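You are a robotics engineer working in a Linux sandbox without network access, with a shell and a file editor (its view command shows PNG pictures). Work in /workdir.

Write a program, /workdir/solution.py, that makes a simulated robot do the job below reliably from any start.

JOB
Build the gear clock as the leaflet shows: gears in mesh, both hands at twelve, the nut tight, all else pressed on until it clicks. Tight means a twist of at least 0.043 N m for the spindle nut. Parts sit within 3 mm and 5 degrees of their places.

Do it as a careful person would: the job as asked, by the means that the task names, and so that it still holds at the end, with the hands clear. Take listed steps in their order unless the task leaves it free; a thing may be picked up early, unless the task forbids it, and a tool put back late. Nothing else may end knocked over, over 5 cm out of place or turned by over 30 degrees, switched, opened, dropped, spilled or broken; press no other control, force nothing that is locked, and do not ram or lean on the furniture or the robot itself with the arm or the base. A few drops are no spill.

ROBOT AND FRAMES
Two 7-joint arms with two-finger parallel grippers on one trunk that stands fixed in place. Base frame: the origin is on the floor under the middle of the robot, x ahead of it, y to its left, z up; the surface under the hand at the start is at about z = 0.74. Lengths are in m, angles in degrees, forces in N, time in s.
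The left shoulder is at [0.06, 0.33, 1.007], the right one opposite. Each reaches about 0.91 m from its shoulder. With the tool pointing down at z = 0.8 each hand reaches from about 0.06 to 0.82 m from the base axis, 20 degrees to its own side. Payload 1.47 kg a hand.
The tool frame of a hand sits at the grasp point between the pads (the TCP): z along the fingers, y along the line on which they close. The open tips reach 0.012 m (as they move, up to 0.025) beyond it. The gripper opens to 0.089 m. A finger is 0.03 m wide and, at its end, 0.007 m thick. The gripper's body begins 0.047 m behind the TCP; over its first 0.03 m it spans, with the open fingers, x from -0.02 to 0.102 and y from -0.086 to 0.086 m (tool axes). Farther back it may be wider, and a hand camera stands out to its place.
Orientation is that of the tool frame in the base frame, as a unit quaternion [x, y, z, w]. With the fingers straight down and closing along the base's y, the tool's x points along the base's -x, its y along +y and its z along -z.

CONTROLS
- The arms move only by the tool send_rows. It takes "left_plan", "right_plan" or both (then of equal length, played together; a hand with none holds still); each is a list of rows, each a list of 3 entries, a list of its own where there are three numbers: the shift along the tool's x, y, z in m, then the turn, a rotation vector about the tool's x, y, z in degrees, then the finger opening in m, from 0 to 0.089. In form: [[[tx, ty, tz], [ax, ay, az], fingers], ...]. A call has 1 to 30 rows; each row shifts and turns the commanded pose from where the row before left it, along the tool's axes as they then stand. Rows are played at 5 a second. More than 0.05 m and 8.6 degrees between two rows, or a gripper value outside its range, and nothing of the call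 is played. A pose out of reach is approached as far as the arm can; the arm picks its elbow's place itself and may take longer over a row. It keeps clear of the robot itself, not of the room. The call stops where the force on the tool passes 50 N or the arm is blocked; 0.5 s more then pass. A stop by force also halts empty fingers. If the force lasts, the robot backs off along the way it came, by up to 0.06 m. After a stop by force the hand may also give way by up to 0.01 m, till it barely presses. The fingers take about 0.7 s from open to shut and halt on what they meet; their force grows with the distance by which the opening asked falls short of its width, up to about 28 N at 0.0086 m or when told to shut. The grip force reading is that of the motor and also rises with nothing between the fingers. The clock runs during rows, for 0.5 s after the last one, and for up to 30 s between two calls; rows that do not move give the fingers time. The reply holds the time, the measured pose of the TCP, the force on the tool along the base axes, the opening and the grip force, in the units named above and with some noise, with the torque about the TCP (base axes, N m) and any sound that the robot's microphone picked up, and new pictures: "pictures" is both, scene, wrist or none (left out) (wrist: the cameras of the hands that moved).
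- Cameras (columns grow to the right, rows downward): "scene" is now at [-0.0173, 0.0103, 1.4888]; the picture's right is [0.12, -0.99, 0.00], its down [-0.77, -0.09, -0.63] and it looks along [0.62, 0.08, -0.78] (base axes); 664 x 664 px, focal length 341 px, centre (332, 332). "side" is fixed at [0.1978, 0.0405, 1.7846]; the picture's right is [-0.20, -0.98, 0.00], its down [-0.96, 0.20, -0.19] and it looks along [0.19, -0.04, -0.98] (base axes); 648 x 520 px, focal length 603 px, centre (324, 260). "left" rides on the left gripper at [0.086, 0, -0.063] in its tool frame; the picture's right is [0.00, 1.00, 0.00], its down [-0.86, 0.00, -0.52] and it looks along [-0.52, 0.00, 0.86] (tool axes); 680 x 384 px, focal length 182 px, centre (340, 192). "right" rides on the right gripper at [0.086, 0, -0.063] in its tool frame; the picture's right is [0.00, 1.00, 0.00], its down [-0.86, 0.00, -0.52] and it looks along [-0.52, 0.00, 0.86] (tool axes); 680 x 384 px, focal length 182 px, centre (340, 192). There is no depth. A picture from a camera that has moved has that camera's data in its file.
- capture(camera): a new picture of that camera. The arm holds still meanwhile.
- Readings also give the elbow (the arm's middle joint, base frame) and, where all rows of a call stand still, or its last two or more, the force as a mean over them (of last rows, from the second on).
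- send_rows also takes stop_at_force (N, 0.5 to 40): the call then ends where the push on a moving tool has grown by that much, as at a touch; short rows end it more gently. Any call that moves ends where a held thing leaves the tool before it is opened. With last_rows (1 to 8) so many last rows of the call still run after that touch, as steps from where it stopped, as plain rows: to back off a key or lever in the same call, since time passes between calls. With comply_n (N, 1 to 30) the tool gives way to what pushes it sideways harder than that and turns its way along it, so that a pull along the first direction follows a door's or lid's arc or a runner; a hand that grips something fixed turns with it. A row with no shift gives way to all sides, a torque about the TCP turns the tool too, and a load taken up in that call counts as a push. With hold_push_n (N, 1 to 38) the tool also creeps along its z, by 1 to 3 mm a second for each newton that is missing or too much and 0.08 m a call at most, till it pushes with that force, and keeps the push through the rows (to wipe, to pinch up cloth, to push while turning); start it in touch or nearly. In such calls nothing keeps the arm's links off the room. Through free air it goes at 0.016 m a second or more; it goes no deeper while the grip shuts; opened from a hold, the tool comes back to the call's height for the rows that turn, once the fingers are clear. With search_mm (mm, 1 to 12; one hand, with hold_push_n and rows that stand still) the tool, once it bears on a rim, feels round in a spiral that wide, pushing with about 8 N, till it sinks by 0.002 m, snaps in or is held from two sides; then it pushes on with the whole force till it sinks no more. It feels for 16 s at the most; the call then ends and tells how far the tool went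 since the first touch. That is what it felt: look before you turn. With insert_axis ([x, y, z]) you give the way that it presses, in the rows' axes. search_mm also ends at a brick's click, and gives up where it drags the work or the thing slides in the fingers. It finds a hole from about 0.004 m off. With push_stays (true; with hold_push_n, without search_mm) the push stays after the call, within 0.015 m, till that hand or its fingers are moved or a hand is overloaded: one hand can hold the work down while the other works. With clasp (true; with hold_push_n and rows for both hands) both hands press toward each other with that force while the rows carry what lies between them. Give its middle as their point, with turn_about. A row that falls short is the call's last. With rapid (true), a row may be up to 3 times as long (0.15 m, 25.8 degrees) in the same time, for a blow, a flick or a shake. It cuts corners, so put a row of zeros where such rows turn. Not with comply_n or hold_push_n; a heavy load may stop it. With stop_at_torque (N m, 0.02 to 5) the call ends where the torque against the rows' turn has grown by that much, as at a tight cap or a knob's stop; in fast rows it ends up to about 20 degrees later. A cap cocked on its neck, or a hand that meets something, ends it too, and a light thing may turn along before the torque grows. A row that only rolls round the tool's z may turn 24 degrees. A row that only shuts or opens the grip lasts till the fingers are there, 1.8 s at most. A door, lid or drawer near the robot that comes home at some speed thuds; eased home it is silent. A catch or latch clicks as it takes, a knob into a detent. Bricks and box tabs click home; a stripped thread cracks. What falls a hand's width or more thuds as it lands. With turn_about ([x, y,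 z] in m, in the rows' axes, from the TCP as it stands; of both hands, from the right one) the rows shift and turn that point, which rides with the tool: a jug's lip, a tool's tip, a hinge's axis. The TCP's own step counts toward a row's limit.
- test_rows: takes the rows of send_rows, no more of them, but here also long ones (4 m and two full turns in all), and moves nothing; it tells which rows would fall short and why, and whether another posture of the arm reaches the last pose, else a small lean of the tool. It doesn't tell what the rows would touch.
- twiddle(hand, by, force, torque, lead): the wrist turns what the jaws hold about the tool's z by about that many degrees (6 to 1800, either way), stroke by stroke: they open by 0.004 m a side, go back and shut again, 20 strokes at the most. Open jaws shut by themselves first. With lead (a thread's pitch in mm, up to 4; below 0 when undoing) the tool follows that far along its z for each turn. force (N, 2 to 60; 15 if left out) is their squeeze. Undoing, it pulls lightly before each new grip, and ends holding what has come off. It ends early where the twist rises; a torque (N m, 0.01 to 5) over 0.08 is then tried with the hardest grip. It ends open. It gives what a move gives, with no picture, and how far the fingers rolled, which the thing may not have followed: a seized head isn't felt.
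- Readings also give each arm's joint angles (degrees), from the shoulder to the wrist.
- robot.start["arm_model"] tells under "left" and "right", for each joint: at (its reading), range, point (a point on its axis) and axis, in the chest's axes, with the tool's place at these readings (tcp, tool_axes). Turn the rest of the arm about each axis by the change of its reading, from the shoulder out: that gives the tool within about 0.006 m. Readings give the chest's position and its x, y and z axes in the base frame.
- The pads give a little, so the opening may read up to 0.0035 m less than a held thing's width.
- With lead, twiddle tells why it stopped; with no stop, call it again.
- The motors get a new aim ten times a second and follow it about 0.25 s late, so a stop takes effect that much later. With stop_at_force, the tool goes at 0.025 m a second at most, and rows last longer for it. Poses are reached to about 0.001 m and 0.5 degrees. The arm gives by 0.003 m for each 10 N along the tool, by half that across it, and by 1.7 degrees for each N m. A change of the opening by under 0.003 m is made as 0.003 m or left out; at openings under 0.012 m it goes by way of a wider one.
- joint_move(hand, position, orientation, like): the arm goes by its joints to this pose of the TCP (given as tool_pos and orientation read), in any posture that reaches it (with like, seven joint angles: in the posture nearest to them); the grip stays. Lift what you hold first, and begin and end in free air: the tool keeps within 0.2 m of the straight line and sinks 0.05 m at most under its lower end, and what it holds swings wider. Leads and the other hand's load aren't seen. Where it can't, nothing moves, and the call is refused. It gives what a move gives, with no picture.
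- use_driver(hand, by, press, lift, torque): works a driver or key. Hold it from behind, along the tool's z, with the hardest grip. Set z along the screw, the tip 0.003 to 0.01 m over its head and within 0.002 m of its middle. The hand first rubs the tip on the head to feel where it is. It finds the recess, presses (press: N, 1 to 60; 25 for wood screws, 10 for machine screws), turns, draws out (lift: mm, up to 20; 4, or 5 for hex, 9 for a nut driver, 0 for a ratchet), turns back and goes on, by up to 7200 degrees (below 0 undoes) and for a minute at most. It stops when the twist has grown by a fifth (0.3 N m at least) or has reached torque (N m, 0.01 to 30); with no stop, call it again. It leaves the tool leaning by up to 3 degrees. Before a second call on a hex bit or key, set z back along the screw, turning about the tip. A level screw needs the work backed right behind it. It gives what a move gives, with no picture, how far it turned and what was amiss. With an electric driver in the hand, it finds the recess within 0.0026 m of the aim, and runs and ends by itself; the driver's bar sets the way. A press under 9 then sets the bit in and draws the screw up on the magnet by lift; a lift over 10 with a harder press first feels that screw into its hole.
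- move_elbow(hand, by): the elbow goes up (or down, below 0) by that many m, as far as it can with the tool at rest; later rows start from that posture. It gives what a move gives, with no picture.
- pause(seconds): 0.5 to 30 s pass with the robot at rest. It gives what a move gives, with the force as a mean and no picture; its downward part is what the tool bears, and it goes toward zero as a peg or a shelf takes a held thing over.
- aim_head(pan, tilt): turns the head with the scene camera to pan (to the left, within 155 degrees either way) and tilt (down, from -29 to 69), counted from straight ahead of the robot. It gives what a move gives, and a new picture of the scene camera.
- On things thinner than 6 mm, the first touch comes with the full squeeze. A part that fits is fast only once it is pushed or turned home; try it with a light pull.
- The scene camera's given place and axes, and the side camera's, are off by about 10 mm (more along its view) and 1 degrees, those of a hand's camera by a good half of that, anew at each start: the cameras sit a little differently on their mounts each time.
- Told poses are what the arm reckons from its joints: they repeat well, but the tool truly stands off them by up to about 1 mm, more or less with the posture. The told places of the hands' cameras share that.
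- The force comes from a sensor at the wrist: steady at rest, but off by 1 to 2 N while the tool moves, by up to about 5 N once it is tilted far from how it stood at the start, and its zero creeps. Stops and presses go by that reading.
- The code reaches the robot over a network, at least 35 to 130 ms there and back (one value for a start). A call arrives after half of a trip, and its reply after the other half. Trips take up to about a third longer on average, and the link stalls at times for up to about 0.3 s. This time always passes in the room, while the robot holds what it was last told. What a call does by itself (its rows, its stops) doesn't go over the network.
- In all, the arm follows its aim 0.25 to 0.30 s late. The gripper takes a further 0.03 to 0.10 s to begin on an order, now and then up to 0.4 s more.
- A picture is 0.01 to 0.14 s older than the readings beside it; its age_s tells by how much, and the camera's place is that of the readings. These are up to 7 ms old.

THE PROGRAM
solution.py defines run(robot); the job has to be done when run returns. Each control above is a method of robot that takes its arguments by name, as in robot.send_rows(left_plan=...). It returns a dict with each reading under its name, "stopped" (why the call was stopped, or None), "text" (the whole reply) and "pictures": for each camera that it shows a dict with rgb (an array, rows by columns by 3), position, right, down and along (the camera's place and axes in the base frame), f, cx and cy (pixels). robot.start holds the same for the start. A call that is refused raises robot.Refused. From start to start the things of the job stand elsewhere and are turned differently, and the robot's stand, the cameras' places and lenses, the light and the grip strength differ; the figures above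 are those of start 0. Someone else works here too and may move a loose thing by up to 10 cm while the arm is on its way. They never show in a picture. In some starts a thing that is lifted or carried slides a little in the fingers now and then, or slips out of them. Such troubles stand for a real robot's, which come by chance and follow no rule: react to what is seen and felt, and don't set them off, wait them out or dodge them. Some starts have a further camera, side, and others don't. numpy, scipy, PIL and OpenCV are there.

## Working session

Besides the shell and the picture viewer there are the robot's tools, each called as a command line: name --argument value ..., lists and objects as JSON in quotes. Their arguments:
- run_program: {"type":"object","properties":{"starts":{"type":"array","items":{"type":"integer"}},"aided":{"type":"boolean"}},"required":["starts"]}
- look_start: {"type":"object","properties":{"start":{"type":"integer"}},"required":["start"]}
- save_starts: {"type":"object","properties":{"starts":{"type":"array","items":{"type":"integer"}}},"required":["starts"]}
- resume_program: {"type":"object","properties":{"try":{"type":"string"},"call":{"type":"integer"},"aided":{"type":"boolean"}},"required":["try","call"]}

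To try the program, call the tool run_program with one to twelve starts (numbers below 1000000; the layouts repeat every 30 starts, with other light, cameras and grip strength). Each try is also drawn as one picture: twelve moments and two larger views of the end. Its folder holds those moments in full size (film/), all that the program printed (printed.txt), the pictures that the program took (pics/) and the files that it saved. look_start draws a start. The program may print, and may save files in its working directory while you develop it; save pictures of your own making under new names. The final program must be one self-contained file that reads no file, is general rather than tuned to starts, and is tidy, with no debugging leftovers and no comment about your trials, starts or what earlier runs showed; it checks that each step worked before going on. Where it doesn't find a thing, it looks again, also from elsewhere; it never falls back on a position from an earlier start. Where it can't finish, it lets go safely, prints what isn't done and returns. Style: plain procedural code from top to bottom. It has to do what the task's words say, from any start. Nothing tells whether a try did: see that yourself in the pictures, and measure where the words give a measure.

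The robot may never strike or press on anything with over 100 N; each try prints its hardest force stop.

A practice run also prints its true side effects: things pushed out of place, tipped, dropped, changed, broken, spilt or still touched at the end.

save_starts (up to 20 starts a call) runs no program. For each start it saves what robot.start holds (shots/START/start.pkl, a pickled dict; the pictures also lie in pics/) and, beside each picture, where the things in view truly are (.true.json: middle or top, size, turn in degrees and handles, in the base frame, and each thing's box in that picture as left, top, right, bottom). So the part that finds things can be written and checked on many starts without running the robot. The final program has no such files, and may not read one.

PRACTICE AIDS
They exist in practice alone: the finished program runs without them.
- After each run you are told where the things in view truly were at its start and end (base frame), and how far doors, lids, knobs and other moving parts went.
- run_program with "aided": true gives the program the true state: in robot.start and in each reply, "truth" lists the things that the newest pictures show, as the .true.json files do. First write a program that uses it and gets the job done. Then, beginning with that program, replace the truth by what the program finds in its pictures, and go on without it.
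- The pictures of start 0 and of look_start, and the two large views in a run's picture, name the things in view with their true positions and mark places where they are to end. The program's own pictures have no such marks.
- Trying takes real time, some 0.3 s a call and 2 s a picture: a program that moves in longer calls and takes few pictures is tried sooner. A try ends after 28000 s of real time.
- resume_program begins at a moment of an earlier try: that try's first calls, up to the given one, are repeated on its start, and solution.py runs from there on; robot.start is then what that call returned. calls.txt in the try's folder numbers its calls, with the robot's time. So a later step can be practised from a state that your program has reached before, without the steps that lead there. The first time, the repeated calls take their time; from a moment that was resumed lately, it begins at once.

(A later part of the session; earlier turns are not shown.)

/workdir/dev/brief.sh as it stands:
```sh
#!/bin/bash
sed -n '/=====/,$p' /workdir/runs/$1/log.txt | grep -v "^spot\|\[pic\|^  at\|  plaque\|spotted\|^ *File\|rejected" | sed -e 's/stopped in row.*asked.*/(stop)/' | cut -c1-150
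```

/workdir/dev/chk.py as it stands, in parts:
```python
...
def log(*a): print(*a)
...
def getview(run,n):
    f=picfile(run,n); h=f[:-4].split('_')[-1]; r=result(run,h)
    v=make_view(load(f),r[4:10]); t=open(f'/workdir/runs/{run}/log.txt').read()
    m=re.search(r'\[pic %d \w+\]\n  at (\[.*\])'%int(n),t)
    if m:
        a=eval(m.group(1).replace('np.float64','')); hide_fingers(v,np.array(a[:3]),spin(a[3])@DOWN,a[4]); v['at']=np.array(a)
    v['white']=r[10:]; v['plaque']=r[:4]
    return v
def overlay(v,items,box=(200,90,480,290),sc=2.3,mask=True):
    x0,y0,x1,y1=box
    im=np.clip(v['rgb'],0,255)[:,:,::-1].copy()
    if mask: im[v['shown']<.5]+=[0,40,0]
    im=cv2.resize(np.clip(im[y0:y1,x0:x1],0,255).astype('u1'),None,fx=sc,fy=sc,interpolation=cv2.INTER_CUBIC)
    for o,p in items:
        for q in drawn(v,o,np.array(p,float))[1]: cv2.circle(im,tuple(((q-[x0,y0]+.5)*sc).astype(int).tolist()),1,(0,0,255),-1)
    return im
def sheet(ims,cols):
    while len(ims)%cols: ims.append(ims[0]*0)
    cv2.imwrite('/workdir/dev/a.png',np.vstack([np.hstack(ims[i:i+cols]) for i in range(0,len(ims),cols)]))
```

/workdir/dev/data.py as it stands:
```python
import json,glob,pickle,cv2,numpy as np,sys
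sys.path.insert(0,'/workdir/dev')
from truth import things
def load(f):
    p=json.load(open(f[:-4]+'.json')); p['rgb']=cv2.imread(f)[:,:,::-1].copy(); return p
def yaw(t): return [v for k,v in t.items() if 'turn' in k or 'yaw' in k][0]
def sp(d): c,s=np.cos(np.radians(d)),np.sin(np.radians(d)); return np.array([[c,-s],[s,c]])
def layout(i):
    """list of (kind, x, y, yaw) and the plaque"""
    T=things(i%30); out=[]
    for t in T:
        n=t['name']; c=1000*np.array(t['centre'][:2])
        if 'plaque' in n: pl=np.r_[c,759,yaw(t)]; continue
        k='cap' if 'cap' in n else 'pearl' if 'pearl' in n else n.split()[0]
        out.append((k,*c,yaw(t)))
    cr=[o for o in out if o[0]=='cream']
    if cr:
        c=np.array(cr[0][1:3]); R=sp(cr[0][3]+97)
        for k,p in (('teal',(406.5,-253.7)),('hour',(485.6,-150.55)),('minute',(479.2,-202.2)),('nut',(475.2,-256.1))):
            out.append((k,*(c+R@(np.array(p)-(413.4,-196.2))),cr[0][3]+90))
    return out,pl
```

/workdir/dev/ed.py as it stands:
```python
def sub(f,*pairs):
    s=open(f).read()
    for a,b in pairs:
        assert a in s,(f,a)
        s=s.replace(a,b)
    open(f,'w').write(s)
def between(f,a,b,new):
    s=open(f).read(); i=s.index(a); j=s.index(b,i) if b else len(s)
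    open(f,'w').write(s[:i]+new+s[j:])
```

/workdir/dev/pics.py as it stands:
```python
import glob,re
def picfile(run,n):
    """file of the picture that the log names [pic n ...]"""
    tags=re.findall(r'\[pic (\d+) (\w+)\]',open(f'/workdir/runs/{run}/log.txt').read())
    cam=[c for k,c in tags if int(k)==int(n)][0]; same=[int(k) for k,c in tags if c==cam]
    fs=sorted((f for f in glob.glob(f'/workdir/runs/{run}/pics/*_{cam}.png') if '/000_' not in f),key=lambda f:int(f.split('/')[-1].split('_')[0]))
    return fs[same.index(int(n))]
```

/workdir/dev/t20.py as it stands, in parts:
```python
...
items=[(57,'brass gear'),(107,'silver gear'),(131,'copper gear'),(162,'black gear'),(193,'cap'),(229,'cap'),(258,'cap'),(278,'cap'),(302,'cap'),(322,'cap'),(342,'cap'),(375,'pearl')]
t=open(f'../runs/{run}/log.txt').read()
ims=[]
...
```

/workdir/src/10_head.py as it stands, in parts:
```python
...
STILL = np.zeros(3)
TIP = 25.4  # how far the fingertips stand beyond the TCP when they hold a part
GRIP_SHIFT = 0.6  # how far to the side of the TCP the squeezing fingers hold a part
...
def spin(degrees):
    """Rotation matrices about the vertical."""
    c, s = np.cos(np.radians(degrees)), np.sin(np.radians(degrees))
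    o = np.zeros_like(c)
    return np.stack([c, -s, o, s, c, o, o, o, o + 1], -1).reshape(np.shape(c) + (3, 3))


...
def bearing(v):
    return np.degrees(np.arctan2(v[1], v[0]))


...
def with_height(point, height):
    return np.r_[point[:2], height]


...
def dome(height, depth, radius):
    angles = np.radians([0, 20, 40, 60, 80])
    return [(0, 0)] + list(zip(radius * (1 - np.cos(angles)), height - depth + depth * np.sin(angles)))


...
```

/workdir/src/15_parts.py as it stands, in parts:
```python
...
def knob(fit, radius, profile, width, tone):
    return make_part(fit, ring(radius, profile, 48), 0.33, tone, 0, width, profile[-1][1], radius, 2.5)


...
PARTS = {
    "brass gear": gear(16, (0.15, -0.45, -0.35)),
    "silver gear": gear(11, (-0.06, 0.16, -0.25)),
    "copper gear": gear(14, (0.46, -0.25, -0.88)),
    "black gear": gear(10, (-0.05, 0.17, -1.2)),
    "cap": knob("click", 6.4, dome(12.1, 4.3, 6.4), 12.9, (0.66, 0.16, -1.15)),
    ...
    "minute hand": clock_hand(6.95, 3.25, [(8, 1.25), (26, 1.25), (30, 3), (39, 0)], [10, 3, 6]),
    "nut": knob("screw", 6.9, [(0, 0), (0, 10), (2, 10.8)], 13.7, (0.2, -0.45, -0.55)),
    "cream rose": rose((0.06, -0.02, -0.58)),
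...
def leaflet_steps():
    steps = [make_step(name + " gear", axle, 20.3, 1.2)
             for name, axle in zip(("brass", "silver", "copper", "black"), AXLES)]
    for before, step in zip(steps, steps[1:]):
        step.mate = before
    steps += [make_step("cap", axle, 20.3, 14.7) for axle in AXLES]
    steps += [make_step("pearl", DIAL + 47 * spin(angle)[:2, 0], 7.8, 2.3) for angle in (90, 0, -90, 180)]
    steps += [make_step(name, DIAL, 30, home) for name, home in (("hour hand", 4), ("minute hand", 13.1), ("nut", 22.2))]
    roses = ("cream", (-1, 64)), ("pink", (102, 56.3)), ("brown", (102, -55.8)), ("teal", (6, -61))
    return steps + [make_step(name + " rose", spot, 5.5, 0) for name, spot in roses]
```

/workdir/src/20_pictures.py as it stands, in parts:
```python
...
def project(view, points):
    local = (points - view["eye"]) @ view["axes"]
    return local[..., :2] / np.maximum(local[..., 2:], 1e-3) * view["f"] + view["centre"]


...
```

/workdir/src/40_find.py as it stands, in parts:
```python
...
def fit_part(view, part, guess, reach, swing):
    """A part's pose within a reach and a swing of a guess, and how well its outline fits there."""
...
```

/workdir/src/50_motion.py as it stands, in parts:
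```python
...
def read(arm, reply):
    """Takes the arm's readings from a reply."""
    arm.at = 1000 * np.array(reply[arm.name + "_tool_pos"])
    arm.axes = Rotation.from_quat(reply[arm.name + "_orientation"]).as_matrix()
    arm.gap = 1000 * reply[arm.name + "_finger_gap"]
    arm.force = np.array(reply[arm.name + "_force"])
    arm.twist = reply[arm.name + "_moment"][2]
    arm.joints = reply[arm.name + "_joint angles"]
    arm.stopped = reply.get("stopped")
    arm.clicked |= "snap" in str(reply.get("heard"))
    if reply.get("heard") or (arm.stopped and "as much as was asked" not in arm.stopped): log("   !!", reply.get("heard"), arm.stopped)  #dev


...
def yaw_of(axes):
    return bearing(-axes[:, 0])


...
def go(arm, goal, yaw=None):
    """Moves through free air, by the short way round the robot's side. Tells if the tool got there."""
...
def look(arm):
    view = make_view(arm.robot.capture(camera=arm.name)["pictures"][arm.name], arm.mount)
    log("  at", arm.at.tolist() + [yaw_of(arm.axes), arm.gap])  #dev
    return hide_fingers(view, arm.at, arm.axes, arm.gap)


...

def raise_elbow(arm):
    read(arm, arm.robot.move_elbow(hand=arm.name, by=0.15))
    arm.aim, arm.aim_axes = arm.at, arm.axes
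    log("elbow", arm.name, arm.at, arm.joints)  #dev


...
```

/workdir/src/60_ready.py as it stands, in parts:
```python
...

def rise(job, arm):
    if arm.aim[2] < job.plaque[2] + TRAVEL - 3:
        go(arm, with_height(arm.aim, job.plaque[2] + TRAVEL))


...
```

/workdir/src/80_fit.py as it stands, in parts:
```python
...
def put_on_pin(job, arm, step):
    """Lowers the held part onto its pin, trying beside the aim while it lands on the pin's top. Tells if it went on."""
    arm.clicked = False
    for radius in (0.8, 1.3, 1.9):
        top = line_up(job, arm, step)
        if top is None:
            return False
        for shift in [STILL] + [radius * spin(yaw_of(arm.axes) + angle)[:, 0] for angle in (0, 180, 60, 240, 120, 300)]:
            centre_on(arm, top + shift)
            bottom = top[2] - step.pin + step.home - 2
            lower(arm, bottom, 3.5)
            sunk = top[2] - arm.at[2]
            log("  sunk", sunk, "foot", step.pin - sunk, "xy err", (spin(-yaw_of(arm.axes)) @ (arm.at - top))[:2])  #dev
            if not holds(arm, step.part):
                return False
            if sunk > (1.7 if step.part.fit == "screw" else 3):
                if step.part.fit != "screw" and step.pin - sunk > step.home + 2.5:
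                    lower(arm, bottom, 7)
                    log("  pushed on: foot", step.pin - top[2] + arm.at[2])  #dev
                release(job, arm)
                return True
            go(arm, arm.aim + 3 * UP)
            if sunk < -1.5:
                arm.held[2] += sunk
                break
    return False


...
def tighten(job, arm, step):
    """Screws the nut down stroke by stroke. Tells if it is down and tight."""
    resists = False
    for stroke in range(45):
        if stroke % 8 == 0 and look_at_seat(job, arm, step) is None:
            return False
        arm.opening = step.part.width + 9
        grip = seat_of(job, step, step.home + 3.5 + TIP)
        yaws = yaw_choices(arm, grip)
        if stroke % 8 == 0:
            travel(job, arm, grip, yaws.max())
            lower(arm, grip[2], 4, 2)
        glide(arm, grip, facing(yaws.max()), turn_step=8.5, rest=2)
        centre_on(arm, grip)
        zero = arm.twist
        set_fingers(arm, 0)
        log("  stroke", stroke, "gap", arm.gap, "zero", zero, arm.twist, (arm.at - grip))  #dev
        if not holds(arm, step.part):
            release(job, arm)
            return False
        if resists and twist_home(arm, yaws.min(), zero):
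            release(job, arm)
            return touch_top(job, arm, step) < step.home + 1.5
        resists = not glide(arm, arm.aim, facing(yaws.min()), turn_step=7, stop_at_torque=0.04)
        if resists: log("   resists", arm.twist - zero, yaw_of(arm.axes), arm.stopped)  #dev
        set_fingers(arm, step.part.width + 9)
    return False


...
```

View /workdir/dev/a.png

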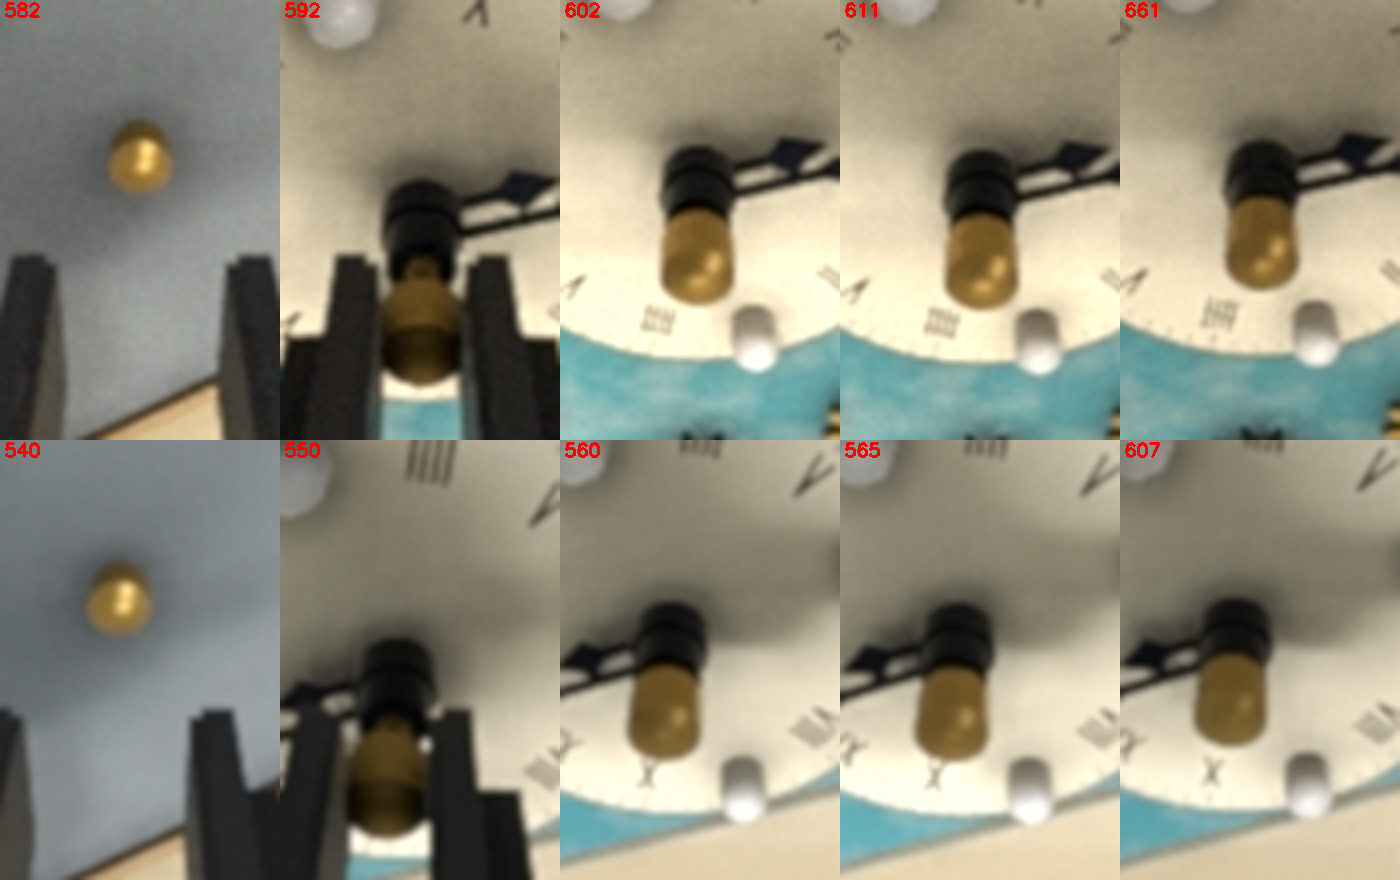

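```bash
cd /workdir/dev && cat > t22.py <<'EOF'
exec(open('chk.py').read())
for run,n,z in (('020_start1',582,745.4),('020_start3',540,745.5),('020_start1',592,None),('020_start3',550,None)):
    v=getview(run,n); a=v['at']; base=np.r_[a[:2],z if z else a[2]-27.8,0]
    out=[]
    for prof in ([(0,0),(0,10),(2,10.8)],dome(14.4,6.9,6.9),dome(14.4,6,6.9),dome(14.4,5,6.9),dome(13.5,6,6.9)):
        part=knob('screw',6.9,prof,13.7,(0,0,0)); p,s=fit_part(v,part,base,4,0); out.append((round(float(s),2),(spin(-a[3])@(p-base)[:3])[0].round(2).item()))
    print(out)
EOF
python3 t22.py; cd ..; cat > /tmp/e.py <<'EOF'
import sys; sys.path.insert(0,'dev')
from ed import *
sub('src/10_head.py',('TIP = 25.4','TIP = 25.7'))
sub('src/15_parts.py',('[(0, 0), (0, 10), (2, 10.8)]','dome(14.4, 6.9, 6.9)'),('("minute hand", 13.1), ("nut", 22.2)','("minute hand", 13.3), ("nut", 23)'))
sub('src/50_motion.py',
 ('''    arm.joints = reply[arm.name + "_joint angles"]
''','''    arm.joints = reply[arm.name + "_joint angles"]
    arm.elbow = 1000 * np.array(reply[arm.name + "_elbow"])
'''),
 ('''def raise_elbow(arm):
    read(arm, arm.robot.move_elbow(hand=arm.name, by=0.15))
    arm.aim, arm.aim_axes = arm.at, arm.axes
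    log("elbow", arm.name, arm.at, arm.joints)  #dev
''','''def elbow_lean(arm):
    """How far the elbow stands to the side of the line from the shoulder to the tool."""
    return (spin(-bearing(arm.at[:2] - arm.shoulder)) @ (arm.elbow - with_height(arm.shoulder, 0)))[1]


def raise_elbow(arm):
    before = arm.at, elbow_lean(arm), arm.joints  #dev
    read(arm, arm.robot.move_elbow(hand=arm.name, by=0.15))
    arm.aim, arm.aim_axes = arm.at, arm.axes
    log("  elbow", arm.name, "moved", arm.at - before[0], "lean", before[1], elbow_lean(arm), before[2], arm.joints)  #dev
'''),
 ('[yaw_of(arm.axes), arm.gap])  #dev','[yaw_of(arm.axes), arm.gap], "lean", elbow_lean(arm))  #dev'))
sub('src/60_ready.py',
 ('''    rise(job, arm)
    return go(arm, with_height(point''','''    rise(job, arm)
    if arm.held is None and abs(elbow_lean(arm)) > 90:
        raise_elbow(arm)
    return go(arm, with_height(point'''))
sub('src/80_fit.py',('(1.7 if step','(1.4 if step'),('(0.8, 1.3, 1.9)','(0.7, 1.2, 1.8)'),('(0, 180, 60, 240, 120, 300)','(180, 0, 120, 240, 60, 300)'),
 ('stroke % 8','stroke % 5'))
EOF
python3 /tmp/e.py; python3 build.py
```

```text
[(0.68, 0.72), (0.67, 0.95), (0.67, 0.81), (0.67, 0.66), (0.67, 1.12)]
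[(0.66, -0.52), (0.65, -0.27), (0.65, -0.43), (0.65, -0.59), (0.64, -0.14)]
[(0.54, -0.78), (0.56, -0.95), (0.53, -1.2), (0.44, -1.45), (0.58, -0.41)]
[(0.56, -0.09), (0.58, -0.22), (0.58, -0.52), (0.56, -0.83), (0.59, -0.15)]
1235 lines
```

run_program --starts '[0,3,7,8,10,11]'

```text
start 0: the program ran to its end; ended at 1387 s after 923 calls; force stops 0; side effects: none; picture: runs/021_start0/film.png
truly, at the start (base frame, m): clock plaque middle [0.419, 0.086, 0.764], turned 174.0 degrees; brass gear middle [0.368, 0.277, 0.752], turned 22.0 degrees; silver gear middle [0.366, 0.357, 0.752], turned -13.0 degrees; copper gear middle [0.448, 0.359, 0.752], turned 8.0 degrees; black gear middle [0.45, 0.277, 0.752], turned -20.0 degrees; red axle cap middle [0.35, 0.427, 0.752], turned -90.0 degrees; red axle cap middle [0.396, 0.427, 0.752], turned -90.0 degrees; red axle cap middle [0.442, 0.427, 0.752], turned -90.0 degrees; red axle cap middle [0.488, 0.427, 0.752], turned -90.0 degrees; hour pearl middle [0.366, -0.136, 0.753], turned -97.0 degrees; hour pearl middle [0.36, -0.188, 0.753], turned -97.0 degrees; hour pearl middle [0.354, -0.239, 0.753], turned -97.0 degrees; hour pearl middle [0.348, -0.291, 0.753], turned -97.0 degrees; cream rose stud middle [0.413, -0.196, 0.756], turned -97.0 degrees; pink rose stud middle [0.4, -0.311, 0.756], turned -97.0 degrees; brown rose stud middle [0.42, -0.138, 0.756], turned -97.0 degrees
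truly, at the end (base frame, m): clock plaque middle [0.419, 0.089, 0.764], turned 175.0 degrees; brass gear middle [0.374, 0.055, 0.766], turned -16.0 degrees; silver gear middle [0.337, 0.072, 0.766], turned -57.0 degrees; copper gear middle [0.343, 0.11, 0.766], turned -29.0 degrees; black gear middle [0.378, 0.119, 0.766], turned -49.0 degrees; red axle cap middle [0.343, 0.11, 0.78], turned -149.0 degrees; red axle cap middle [0.378, 0.119, 0.779], turned -143.0 degrees; red axle cap middle [0.336, 0.072, 0.78], turned -144.0 degrees; red axle cap middle [0.374, 0.055, 0.779], turned -138.0 degrees; hour pearl middle [0.523, 0.076, 0.768], turned -86.0 degrees; hour pearl middle [0.472, 0.034, 0.768], turned -72.0 degrees; hour pearl middle [0.429, 0.084, 0.768], turned -72.0 degrees; hour pearl middle [0.48, 0.127, 0.768], turned -63.0 degrees; cream rose stud middle [0.414, 0.026, 0.768], turned -68.0 degrees; pink rose stud middle [0.312, 0.041, 0.768], turned -41.0 degrees; brown rose stud middle [0.321, 0.154, 0.768], turned -78.0 degrees
The clock is built.

start 3: the program ran to its end; ended at 1611 s after 1155 calls; force stops 0; side effects: none; picture: runs/021_start3/film.png
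truly, at the start (base frame, m): clock plaque middle [0.382, 0.001, 0.764], turned -158.0 degrees; brass gear middle [0.307, 0.233, 0.752], turned 19.0 degrees; silver gear middle [0.31, 0.313, 0.752], turned -16.0 degrees; copper gear middle [0.392, 0.311, 0.752], turned 5.0 degrees; black gear middle [0.389, 0.229, 0.752], turned -23.0 degrees; red axle cap middle [0.297, 0.384, 0.752], turned -93.0 degrees; red axle cap middle [0.343, 0.382, 0.752], turned -93.0 degrees; red axle cap middle [0.389, 0.379, 0.752], turned -93.0 degrees; red axle cap middle [0.435, 0.377, 0.752], turned -93.0 degrees; hour pearl middle [0.302, -0.195, 0.753], turned -90.0 degrees; hour pearl middle [0.302, -0.247, 0.753], turned -90.0 degrees; hour pearl middle [0.302, -0.299, 0.753], turned -90.0 degrees; hour pearl middle [0.302, -0.351, 0.753], turned -90.0 degrees; cream rose stud middle [0.356, -0.249, 0.756], turned -90.0 degrees; pink rose stud middle [0.356, -0.365, 0.756], turned -90.0 degrees; brown rose stud middle [0.356, -0.191, 0.756], turned -90.0 degrees
truly, at the end (base frame, m): clock plaque middle [0.38, 0.0, 0.764], turned -159.0 degrees; brass gear middle [0.354, -0.051, 0.766], turned 0.0 degrees; silver gear middle [0.314, -0.052, 0.766], turned -46.0 degrees; copper gear middle [0.303, -0.015, 0.766], turned -18.0 degrees; black gear middle [0.33, 0.009, 0.766], turned -38.0 degrees; red axle cap middle [0.33, 0.009, 0.779], turned -145.0 degrees; red axle cap middle [0.302, -0.015, 0.78], turned -141.0 degrees; red axle cap middle [0.313, -0.052, 0.78], turned -141.0 degrees; red axle cap middle [0.354, -0.051, 0.779], turned -141.0 degrees; hour pearl middle [0.391, 0.0, 0.768], turned -68.0 degrees; hour pearl middle [0.452, -0.027, 0.768], turned -71.0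 degrees; hour pearl middle [0.418, 0.061, 0.768], turned -49.0 degrees; hour pearl middle [0.479, 0.034, 0.768], turned -40.0 degrees; cream rose stud middle [0.403, -0.059, 0.768], turned -64.0 degrees; pink rose stud middle [0.305, -0.09, 0.768], turned -55.0 degrees; brown rose stud middle [0.264, 0.015, 0.768], turned -28.0 degrees
The clock is built.

start 7: the program ran to its end; ended at 772 s after 544 calls; force stops 0; side effects: none; picture: runs/021_start7/film.png
truly, at the start (base frame, m): clock plaque middle [0.551, 0.118, 0.764], turned -92.0 degrees; brass gear middle [0.468, 0.327, 0.752], turned 22.0 degrees; silver gear middle [0.466, 0.407, 0.752], turned -13.0 degrees; copper gear middle [0.548, 0.409, 0.752], turned 8.0 degrees; black gear middle [0.55, 0.327, 0.752], turned -20.0 degrees; red axle cap middle [0.45, 0.477, 0.752], turned -90.0 degrees; red axle cap middle [0.496, 0.477, 0.752], turned -90.0 degrees; red axle cap middle [0.542, 0.477, 0.752], turned -90.0 degrees; red axle cap middle [0.588, 0.477, 0.752], turned -90.0 degrees; hour pearl middle [0.452, -0.095, 0.753], turned -90.0 degrees; hour pearl middle [0.452, -0.147, 0.753], turned -90.0 degrees; hour pearl middle [0.452, -0.199, 0.753], turned -90.0 degrees; hour pearl middle [0.452, -0.251, 0.753], turned -90.0 degrees; cream rose stud middle [0.506, -0.149, 0.756], turned -90.0 degrees; pink rose stud middle [0.506, -0.265, 0.756], turned -90.0 degrees; brown rose stud middle [0.506, -0.091, 0.756], turned -90.0 degrees
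truly, at the end (base frame, m): clock plaque middle [0.551, 0.118, 0.764], turned -92.0 degrees; brass gear middle [0.587, 0.074, 0.766], turned -8.0 degrees; silver gear middle [0.572, 0.036, 0.766], turned -70.0 degrees; copper gear middle [0.534, 0.041, 0.766], turned -87.0 degrees; black gear middle [0.523, 0.076, 0.766], turned -66.0 degrees; red axle cap middle [0.534, 0.041, 0.779], turned -144.0 degrees; red axle cap middle [0.572, 0.037, 0.779], turned -141.0 degrees; red axle cap middle [0.523, 0.076, 0.779], turned -136.0 degrees; red axle cap middle [0.587, 0.074, 0.78], turned -131.0 degrees; hour pearl middle [0.559, 0.223, 0.768], turned -56.0 degrees; hour pearl middle [0.604, 0.174, 0.768], turned -65.0 degrees; hour pearl middle [0.555, 0.129, 0.768], turned -70.0 degrees; hour pearl middle [0.51, 0.178, 0.768], turned -63.0 degrees; cream rose stud middle [0.506, -0.149, 0.756], turned -90.0 degrees; pink rose stud middle [0.506, -0.265, 0.756], turned -90.0 degrees; brown rose stud middle [0.506, -0.091, 0.756], turned -90.0 degrees
Not done: hour hand, minute hand, nut, cream rose, pink rose, brown rose, teal rose

start 8: the program ran to its end; ended at 795 s after 530 calls; force stops 0; side effects: none; picture: runs/021_start8/film.png
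truly, at the start (base frame, m): clock plaque middle [0.553, 0.064, 0.764], turned -88.0 degrees; brass gear middle [0.413, 0.279, 0.752], turned 20.0 degrees; silver gear middle [0.415, 0.358, 0.752], turned -15.0 degrees; copper gear middle [0.496, 0.357, 0.752], turned 6.0 degrees; black gear middle [0.495, 0.275, 0.752], turned -22.0 degrees; red axle cap middle [0.401, 0.429, 0.752], turned -92.0 degrees; red axle cap middle [0.447, 0.427, 0.752], turned -92.0 degrees; red axle cap middle [0.493, 0.425, 0.752], turned -92.0 degrees; red axle cap middle [0.539, 0.423, 0.752], turned -92.0 degrees; hour pearl middle [0.402, -0.145, 0.753], turned -90.0 degrees; hour pearl middle [0.402, -0.197, 0.753], turned -90.0 degrees; hour pearl middle [0.402, -0.249, 0.753], turned -90.0 degrees; hour pearl middle [0.402, -0.301, 0.753], turned -90.0 degrees; cream rose stud middle [0.456, -0.199, 0.756], turned -90.0 degrees; pink rose stud middle [0.456, -0.315, 0.756], turned -90.0 degrees; brown rose stud middle [0.456, -0.141, 0.756], turned -90.0 degrees
truly, at the end (base frame, m): clock plaque middle [0.553, 0.064, 0.764], turned -88.0 degrees; brass gear middle [0.592, 0.023, 0.766], turned -10.0 degrees; silver gear middle [0.58, -0.016, 0.766], turned -21.0 degrees; copper gear middle [0.542, -0.014, 0.766], turned -15.0 degrees; black gear middle [0.527, 0.02, 0.766], turned -54.0 degrees; red axle cap middle [0.528, 0.02, 0.78], turned -147.0 degrees; red axle cap middle [0.592, 0.023, 0.78], turned -136.0 degrees; red axle cap middle [0.541, -0.014, 0.779], turned -145.0 degrees; red axle cap middle [0.579, -0.016, 0.779], turned -135.0 degrees; hour pearl middle [0.602, 0.124, 0.768], turned -77.0 degrees; hour pearl middle [0.588, 0.088, 0.767], turned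 12.0 degrees; hour pearl middle [0.508, 0.12, 0.768], turned -61.0 degrees; hour pearl middle [0.556, 0.075, 0.768], turned -52.0 degrees; cream rose stud middle [0.456, -0.199, 0.756], turned -90.0 degrees; pink rose stud middle [0.456, -0.315, 0.756], turned -90.0 degrees; brown rose stud middle [0.456, -0.141, 0.756], turned -90.0 degrees
Not done: pearl, hour hand, minute hand, nut, cream rose, pink rose, brown rose, teal rose

start 10: the program ran to its end; ended at 1595 s after 1040 calls; force stops 0; side effects: none; picture: runs/021_start10/film.png
truly, at the start (base frame, m): clock plaque middle [0.539, 0.08, 0.764], turned 4.0 degrees; brass gear middle [0.468, 0.327, 0.752], turned 22.0 degrees; silver gear middle [0.466, 0.407, 0.752], turned -13.0 degrees; copper gear middle [0.548, 0.409, 0.752], turned 8.0 degrees; black gear middle [0.55, 0.327, 0.752], turned -20.0 degrees; red axle cap middle [0.45, 0.477, 0.752], turned -90.0 degrees; red axle cap middle [0.496, 0.477, 0.752], turned -90.0 degrees; red axle cap middle [0.542, 0.477, 0.752], turned -90.0 degrees; red axle cap middle [0.588, 0.477, 0.752], turned -90.0 degrees; hour pearl middle [0.452, -0.095, 0.753], turned -90.0 degrees; hour pearl middle [0.452, -0.147, 0.753], turned -90.0 degrees; hour pearl middle [0.452, -0.199, 0.753], turned -90.0 degrees; hour pearl middle [0.452, -0.251, 0.753], turned -90.0 degrees; cream rose stud middle [0.506, -0.149, 0.756], turned -90.0 degrees; pink rose stud middle [0.506, -0.265, 0.756], turned -90.0 degrees; brown rose stud middle [0.506, -0.091, 0.756], turned -90.0 degrees
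truly, at the end (base frame, m): clock plaque middle [0.536, 0.08, 0.764], turned 4.0 degrees; brass gear middle [0.576, 0.121, 0.766], turned -2.0 degrees; silver gear middle [0.615, 0.11, 0.766], turned -67.0 degrees; copper gear middle [0.615, 0.072, 0.766], turned -19.0 degrees; black gear middle [0.581, 0.057, 0.766], turned -41.0 degrees; red axle cap middle [0.615, 0.072, 0.779], turned -137.0 degrees; red axle cap middle [0.615, 0.11, 0.779], turned -135.0 degrees; red axle cap middle [0.582, 0.057, 0.78], turned -135.0 degrees; red axle cap middle [0.576, 0.121, 0.78], turned -130.0 degrees; hour pearl middle [0.431, 0.077, 0.768], turned -74.0 degrees; hour pearl middle [0.525, 0.083, 0.768], turned -74.0 degrees; hour pearl middle [0.475, 0.127, 0.768], turned -72.0 degrees; hour pearl middle [0.482, 0.033, 0.768], turned -61.0 degrees; cream rose stud middle [0.53, 0.144, 0.768], turned -67.0 degrees; pink rose stud middle [0.634, 0.144, 0.768], turned -28.0 degrees; brown rose stud middle [0.642, 0.032, 0.768], turned -71.0 degrees
The clock is built.

start 11: the program ran to its end; ended at 935 s after 628 calls; force stops 0; side effects: none; picture: runs/021_start11/film.png
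truly, at the start (base frame, m): clock plaque middle [0.59, 0.063, 0.764], turned 163.0 degrees; brass gear middle [0.503, 0.268, 0.752], turned 30.0 degrees; silver gear middle [0.49, 0.347, 0.752], turned -5.0 degrees; copper gear middle [0.571, 0.36, 0.752], turned 16.0 degrees; black gear middle [0.584, 0.28, 0.752], turned -12.0 degrees; red axle cap middle [0.464, 0.414, 0.752], turned -82.0 degrees; red axle cap middle [0.51, 0.42, 0.752], turned -82.0 degrees; red axle cap middle [0.555, 0.427, 0.752], turned -82.0 degrees; red axle cap middle [0.601, 0.433, 0.752], turned -82.0 degrees; hour pearl middle [0.472, -0.17, 0.753], turned -76.0 degrees; hour pearl middle [0.484, -0.221, 0.753], turned -76.0 degrees; hour pearl middle [0.496, -0.271, 0.753], turned -76.0 degrees; hour pearl middle [0.509, -0.322, 0.753], turned -76.0 degrees; cream rose stud middle [0.537, -0.21, 0.756], turned -76.0 degrees; pink rose stud middle [0.564, -0.323, 0.756], turned -76.0 degrees; brown rose stud middle [0.523, -0.153, 0.756], turned -76.0 degrees
truly, at the end (base frame, m): clock plaque middle [0.59, 0.063, 0.764], turned 163.0 degrees; brass gear middle [0.538, 0.039, 0.766], turned -15.0 degrees; silver gear middle [0.506, 0.064, 0.766], turned 12.0 degrees; copper gear middle [0.52, 0.099, 0.766], turned -4.0 degrees; black gear middle [0.557, 0.1, 0.766], turned -47.0 degrees; red axle cap middle [0.557, 0.101, 0.779], turned -117.0 degrees; red axle cap middle [0.52, 0.099, 0.779], turned -130.0 degrees; red axle cap middle [0.506, 0.064, 0.779], turned -125.0 degrees; red axle cap middle [0.538, 0.039, 0.779], turned -117.0 degrees; hour pearl middle [0.63, -0.004, 0.768], turned -69.0 degrees; hour pearl middle [0.599, 0.055, 0.768], turned -47.0 degrees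; hour pearl middle [0.49, -0.184, 0.753], turned -77.0 degrees; hour pearl middle [0.658, 0.086, 0.768], turned -70.0 degrees; cream rose stud middle [0.534, -0.211, 0.756], turned -76.0 degrees; pink rose stud middle [0.562, -0.324, 0.756], turned -76.0 degrees; brown rose stud middle [0.52, -0.155, 0.756], turned -76.0 degrees
Not done: pearl, hour hand, minute hand, nut, cream rose, pink rose, brown rose, teal rose
```

View /workdir/runs/021_start10/film.png

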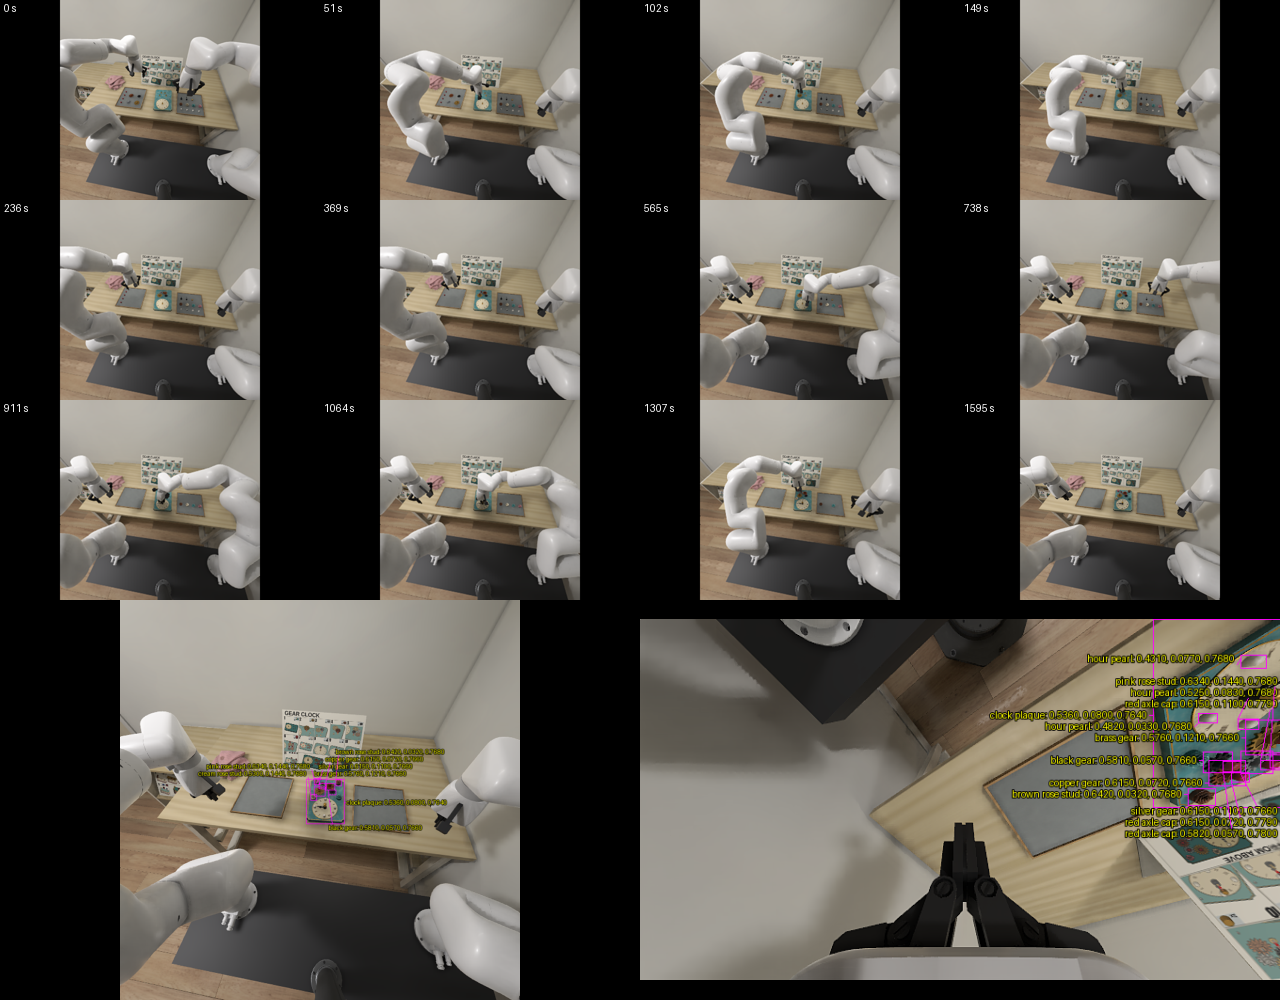

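```bash
cd /workdir; cat > dev/odd.sh <<'EOF'
#!/bin/bash
# odd events of runs
for d in "$@"; do for r in /workdir/runs/$d*; do r=$(basename $r); echo "## $r $(head -1 /workdir/runs/$r/printed.txt | cut -c1-60)"; grep "=====\|LOST\|failed\|REFIND\|TURN\|PUT\|short\|!! None st\|crack\|thud\|TIPPED\|Error" /workdir/runs/$r/log.txt | awk '/=====/{h=$0; next}{if(h!=""){print h; h=""} print}' | cut -c1-130; done; done
EOF
chmod +x dev/odd.sh; dev/odd.sh 021; python3 dev/pecks.py 021
```

```text
## 021_start0 The clock is built.
===== hour hand call 458
TURN on pin -12.47
===== minute hand call 506
TURN on pin -2.23
TURN on pin 3.16
TURN on pin 2.57
   !! None stopped in row 4 (right hand): the held thing left the tool; the commanded pose is now the measured one
   go short right [476.43  77.25 832.57] [477.4  79.8 842.7] [-0.15 -0.69 -0.09] [22.2, 31.9, 26.6, 98.2, -17.7, 53.4, -124.5]
===== nut call 581
   !! None stopped in row 20 (right hand): the torque grew by the amount asked; the commanded pose is now the measured one
   !! None stopped in row 2 (right hand): the torque grew by the amount asked; the commanded pose is now the measured one
   !! None stopped in row 2 (right hand): the torque grew by the amount asked; the commanded pose is now the measured one
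## 021_start10 The clock is built.
===== hour hand call 451
TURN on pin -2.17
TURN on pin -3.92
===== nut call 558
   !! None stopped in row 21 (right hand): the torque grew by the amount asked; the commanded pose is now the measured one
===== pink rose call 760
PUT DOWN [ 571.73 -108.5   745.38]
REFIND plaque
REFIND plaque
REFIND plaque
REFIND plaque
PUT DOWN [ 572.24 -107.35  745.48]
REFIND plaque
REFIND plaque
REFIND plaque
REFIND plaque
PUT DOWN [ 573.97 -107.94  745.33]
REFIND plaque
REFIND plaque
REFIND plaque
REFIND plaque
PUT DOWN [ 574.32 -107.86  745.58]
## 021_start11 Not done: pearl, hour hand, minute hand, nut, cream rose, pi
===== pearl call 414
PUT DOWN [ 480.37 -197.17  745.2 ]
PUT DOWN [ 458.88 -209.46  745.3 ]
===== pearl call 506
PUT DOWN [ 454.9  -165.72  745.2 ]
PUT DOWN [ 486.04 -182.07  745.  ]
PUT DOWN [ 456.43 -172.53  745.4 ]
PUT DOWN [ 487.74 -190.41  745.2 ]
PUT DOWN [ 455.89 -167.37  745.4 ]
PUT DOWN [ 489.79 -184.35  745.3 ]
PUT DOWN [ 460.26 -166.66  745.4 ]
PUT DOWN [ 490.16 -182.97  745.3 ]
## 021_start3 The clock is built.
===== hour hand call 494
TURN on pin -3.8
TURN on pin 2.51
===== nut call 671
   !! None stopped in row 5 (right hand): the torque grew by the amount asked; the commanded pose is now the measured one
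===== pink rose call 887
GRASP failed
===== brown rose call 939
REFIND plaque
REFIND plaque
REFIND plaque
REFIND plaque
PUT DOWN [ 353.59 -190.61  745.31]
REFIND plaque
REFIND plaque
REFIND plaque
REFIND plaque
PUT DOWN [ 354.8  -190.51  745.77]
REFIND plaque
REFIND plaque
REFIND plaque
REFIND plaque
PUT DOWN [ 354.78 -190.96  745.51]
## 021_start7 Not done: hour hand, minute hand, nut, cream rose, pink rose
===== copper gear call 107
GRASP failed
## 021_start8 Not done: pearl, hour hand, minute hand, nut, cream rose, pi
===== silver gear call 70
GRASP failed
   !! None stopped in row 3 (left hand): the held thing left the tool; the commanded pose is now the measured one
LOST 0.0
===== pearl call 388
   !! None stopped in row 5 (right hand): the held thing left the tool; the commanded pose is now the measured one
LOST 0.0
gear 27 first try 22 / 24 ok mean [ 0.29 -0.04] later ok [0.48 0.28] change [-0.38 -0.18] [0.63 0.45] rest 1.045 top 19.41
cap 28 first try 21 / 24 ok mean [0.25 0.07] later ok [0.07 0.48] change [-0.38 -0.02] [0.67 0.37] rest 15.605 top 20.630000000000003
pearl 42 first try 14 / 23 ok mean [0.19 0.24] later ok [0.06 0.16] change [-0.49 -0.13] [1.17 0.2 ] rest 3.51 top 6.66
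hand 24 first try 5 / 9 ok mean [0.61 0.2 ] later ok [1.7  0.22] change [-0.06 -0.25] [0.97 0.15] rest 19.58 top 28.01
nut 3 first try 3 / 3 ok mean [0.35 0.11] later ok  change [-0.38 -0.  ] [0.22 0.17] rest 27.66 top 
rose 18 first try 6 / 12 ok mean [-0.22  0.09] later ok [-0.36  0.12] change [-0.38  0.05] [0.52 0.26] rest 1.145 top 4.79
```

```bash
cd /workdir; echo "--- 7"; sed -n '/= hour hand/,$p' runs/021_start7/log.txt | cut -c1-140 | head -30; echo "--- 11"; sed -n '/pearl call 506/,$p' runs/021_start11/log.txt | grep -v "\[pic\|rejected"| cut -c1-140 | head -24; echo "--- 0"; dev/brief.sh 021_start0 | sed -n '/= hour hand/,/= nut/p' | cut -c1-120; echo "--- 3"; dev/brief.sh 021_start3 | sed -n '/= hour hand/,/= nut/p' | cut -c1-120
```

```text
--- 7
===== hour hand call 493
  survey (0, -60) left
  [pic 495 left]
  at [549.1, 56.9, 897.4, np.float64(11.02221192431671), 88.7] lean 36.6
   spotted [570.78 -95.45 745.64  -0.03] 0.59
  [pic 497 left]
  at [570.5, -95.3, 832.4, np.float64(0.3437733019918863), 28.8] lean 45.98
   spotted [570.72 -95.55 745.64  -0.1 ] 0.47
   spotted [570.74 -95.54 745.64  -0.13] 0.47
  felt -0.84 yaw 9.2
  grip 16.8 [ -0.53   0.6  -28.9   -9.08] [571.28 -95.56 744.8 ]
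  [pic 507 left]
  at [555.9, 174.2, 821.5, np.float64(6.880989745485454), 16.8] lean 42.32
  plaque [548.65 117.49 758.26 267.76] 92 0 202 142.45
  held [ -0.22   0.2  -28.9  -11.33] change [ 0.31 -0.4  -0.   -2.25] score 0.37
  sunk 16.96 foot 13.04 xy err [-0.13 -0.41]
  pushed on: foot 13.04
  [pic 518 left]
  at [555.0, 175.2, 833.4, np.float64(22.485051411383804), 59.5] lean 36.25
  plaque [549.08 117.35 758.23 267.77] 105 0 195 129.21
  seen 0.56 [-0.44 -0.86 13.5 ] lacks -0.98
  touch: foot 13.17 gap 10.7 False
   !! snap None
  pressed [-2.8  0.3 16.7] foot 4.07 True
  [pic 543 left]
  at [556.0, 175.0, 833.4, np.float64(22.372658595054315), 60.0] lean 37.47
  plaque [548.7  117.33 758.37 267.77] 109 0 195 129.14
  seen 0.61 [0.42 0.13 4.5 ] lacks 7.68
--- 11
===== pearl call 506
  survey (0, -270) right
  at [587.8, -208.1, 897.3, np.float64(-27.071814821766935), 88.7] lean -26.74
   spotted [ 480.75 -197.83  745.5     0.  ] 0.78
  at [480.7, -197.5, 833.4, np.float64(-22.597488416347474), 23.5] lean -14.06
   spotted [ 480.73 -197.63  745.5     0.  ] 0.46
  felt -0.3 yaw -20.54
  grip 11.5 [  0.06   0.6  -27.6   20.51] [ 480.9  -197.72  745.2 ]
PUT DOWN [ 454.9  -165.72  745.2 ]
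  survey (0, -270) right
  at [589.0999999999999, -208.7, 897.5, np.float64(-26.710707677145024), 88.5] lean -28.88
   spotted [ 454.11 -166.38  745.5     0.  ] 0.61
  at [454.0, -166.0, 833.6, np.float64(-17.605775451774143), 23.2] lean -11.1
   spotted [ 453.74 -165.95  745.5     0.  ] 0.47
  felt -0.5 yaw -15.38
  grip 12.0 [  0.36   0.6  -28.6   15.29] [ 454.04 -166.07  745.  ]
PUT DOWN [ 486.04 -182.07  745.  ]
  survey (0, -270) right
  at [589.3000000000001, -209.0, 897.7, np.float64(-27.294476666288066), 88.7] lean -28.94
   spotted [ 486.24 -182.94  745.5     0.  ] 0.8
  at [486.20000000000005, -183.5, 833.3000000000001, np.float64(-21.09138623479443), 23.2] lean -19.18
   spotted [ 486.37 -182.5   745.5     0.  ] 0.51
  felt -0.1 yaw -20.92
  grip 11.5 [  0.47   0.6  -27.9   20.85] [ 486.43 -182.53  745.4 ]
--- 0
===== hour hand call 458
  survey (0, -270) right
  felt -0.51 yaw -17.08
  grip 16.4 [  0.08   0.6  -28.2   10.35] [ 485.67 -150.22  744.3 ]
  held [ -0.41   0.29 -28.2   11.32] change [-0.49 -0.31 -0.    0.97] score 0.4
  sunk 24.75 foot 5.25 xy err [-0.06  0.43]
  seen 0.71 [0.83 0.24 4.5 ] lacks -12.47
TURN on pin -12.47
  seen 0.68 [0.1  0.05 6.  ] lacks 1.63
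  touch: foot 5.56 gap 10.5 False
   !! snap None
  pressed [-1.4 -1.1 13.7] foot 3.96 True
  seen 0.69 [ 0.28 -0.08  4.5 ] lacks 1.9
===== minute hand call 506
  survey (0, -270) right
  felt -0.36 yaw -21.01
  grip 12.9 [  0.06   0.6  -28.7   13.99] [ 479.66 -201.9   744.3 ]
  held [ -1.95   0.41 -28.7   20.37] change [-2.01 -0.19 -0.    6.39] score 0.39
  sunk 8.85 foot 21.15 xy err [0.58 0.4 ]
  pushed on: foot 14.55
  seen 0.74 [ 0.73 -0.   13.8 ] lacks -2.23
TURN on pin -2.23
  elbow right moved [-0.4 -0.4 -0.1] lean -93.78 -49.8 [8.9, 38.5, 43.3, 97.6, -30.9, 56.6, -116.6] [23.4, 32.5, 24.7, 9
  seen 0.68 [-0.18  0.18 15.3 ] lacks 3.16
TURN on pin 3.16
  seen 0.71 [-0.18  0.27 15.3 ] lacks 2.57
TURN on pin 2.57
  seen 0.72 [-0.11  0.08 15.3 ] lacks 0.46
  touch: foot 14.93 gap 10.5 False
   !! snap stopped in row 2 (right hand): the held thing left the tool; the commanded pose is now the measured one
  pressed [-2.  -1.9 18.6] foot 14.29 True
   !! None stopped in row 4 (right hand): the held thing left the tool; the commanded pose is now the measured one
   go short right [476.43  77.25 832.57] [477.4  79.8 842.7] [-0.15 -0.69 -0.09] [22.2, 31.9, 26.6, 98.2, -17.7, 53.4, -
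  seen 0.68 [-0.1   0.17 13.8 ] lacks -3.2
===== nut call 581
--- 3
===== hour hand call 494
  survey (0, -270) right
  felt -0.65 yaw -20.54
  grip 15.6 [ -0.09   0.6  -28.4   22.09] [ 421.5  -195.42  744.6 ]
  held [  1.16   0.43 -28.4   21.07] change [ 1.25 -0.17 -0.   -1.02] score 0.31
  sunk 1.31 foot 28.69 xy err [-0.03 -0.18]
  sunk 8.91 foot 21.09 xy err [0.48 0.51]
  pushed on: foot 13.19
  seen 0.53 [ 0.47  0.71 12.  ] lacks -3.8
TURN on pin -3.8
  seen 0.61 [0.93 0.5  4.5 ] lacks 2.51
TURN on pin 2.51
  seen 0.55 [ 0.3  -0.47  6.  ] lacks -1.78
  touch: foot 5.12 gap 10.9 False
   !! snap None
  pressed [-2.1 -2.3 17.1] foot 3.82 True
  seen 0.6 [0.19 0.41 4.5 ] lacks -2.23
===== minute hand call 561
  survey (0, -270) right
  felt -0.66 yaw -27.06
  grip 13.3 [  0.06   0.6  -28.3   27.53] [ 422.54 -246.96  744.8 ]
  held [  1.45   0.04 -28.3   25.69] change [ 1.39 -0.56 -0.   -1.84] score 0.42
  sunk 1.99 foot 28.01 xy err [-0.05  0.25]
  sunk 1.99 foot 28.01 xy err [-0.14  0.14]
  sunk 1.99 foot 28.01 xy err [0.34 0.38]
  sunk 1.99 foot 28.01 xy err [-0.24  0.14]
  sunk 1.89 foot 28.11 xy err [ 0.14 -1.14]
  sunk 2.09 foot 27.91 xy err [0.29 1.08]
  sunk 1.89 foot 28.11 xy err [ 0.17 -0.04]
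  held [  1.34  -0.2  -28.3   25.04] change [-0.11 -0.24 -0.   -0.66] score 0.44
  sunk 2.16 foot 27.84 xy err [-0.32  0.16]
  sunk 2.16 foot 27.84 xy err [-1.21  0.  ]
  sunk 2.16 foot 27.84 xy err [0.98 0.13]
  sunk 2.06 foot 27.94 xy err [-0.89  1.33]
  sunk 1.96 foot 28.04 xy err [-0.87 -0.68]
  sunk 2.06 foot 27.94 xy err [0.11 1.38]
  sunk 2.16 foot 27.84 xy err [ 1.17 -1.26]
  held [  1.57  -0.43 -28.3   25.1 ] change [ 0.23 -0.23  0.    0.06] score 0.49
  sunk 2.02 foot 27.98 xy err [-0.21  0.36]
  sunk 1.72 foot 28.28 xy err [-1.51  0.38]
  sunk 10.42 foot 19.58 xy err [ 2.92 -0.06]
  pushed on: foot 12.78
  seen 0.5 [-0.28  0.23 15.3 ] lacks -1.77
  touch: foot 15.01 gap 9.7 False
   !! snap None
  pressed [-2.  -1.2 16.9] foot 13.31 True
  seen 0.47 [ 0.19 -0.06 13.8 ] lacks -1.23
===== nut call 671
```

```bash
cd /workdir/dev && cat > held.py <<'EOF'
exec(open('chk.py').read())
# held.py kind run...
kind=sys.argv[1]; ims=[]
for run in sys.argv[2:]:
    name=None
    for l in open(f'../runs/{run}/log.txt'):
        if l.startswith('====='): name=l.split(' call')[0][6:]; first=True
        if '[pic' in l: n=int(l.split()[1])
        if l.startswith('  held') and kind in name and first:
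            first=False
            h=np.array(re.search(r'held \[(.*?)\]',l).group(1).split(),float); v=getview(run,n); a=v['at']
            p=np.r_[a[:3]+spin(a[3])@h[:3],a[3]+h[3]]
            w=dict(v,rgb=np.clip(90*np.log(v['rgb']+20)-270,0,255))
            c=project(v,p[:3]).astype(int)
            im=overlay(w,[(PARTS[name].outline,p)],(c[0]-45,c[1]-45,c[0]+45,c[1]+55),3.3,False)
            cv2.putText(im,f"{run[4:]} {n} "+re.search(r'change \[\s*(\S+)',l).group(1),(4,16),0,.5,(0,255,255),1); ims.append(im)
sheet(ims,5)
EOF
sed -i 's/m=re.search(r.\\\[pic %d \\w+\\\]\\n  at (\\\[.\*\\\])./m=re.search(r"\\[pic %d \\w+\\]\\n  at (\\[.*?\\])"/' chk.py; grep -n "re.search" chk.py; python3 held.py hand 021_start3 021_start0 020_start4 021_start10 020_start3
```

```text
13:    m=re.search(r"\[pic %d \w+\]\n  at (\[.*?\])"%int(n),t)
```

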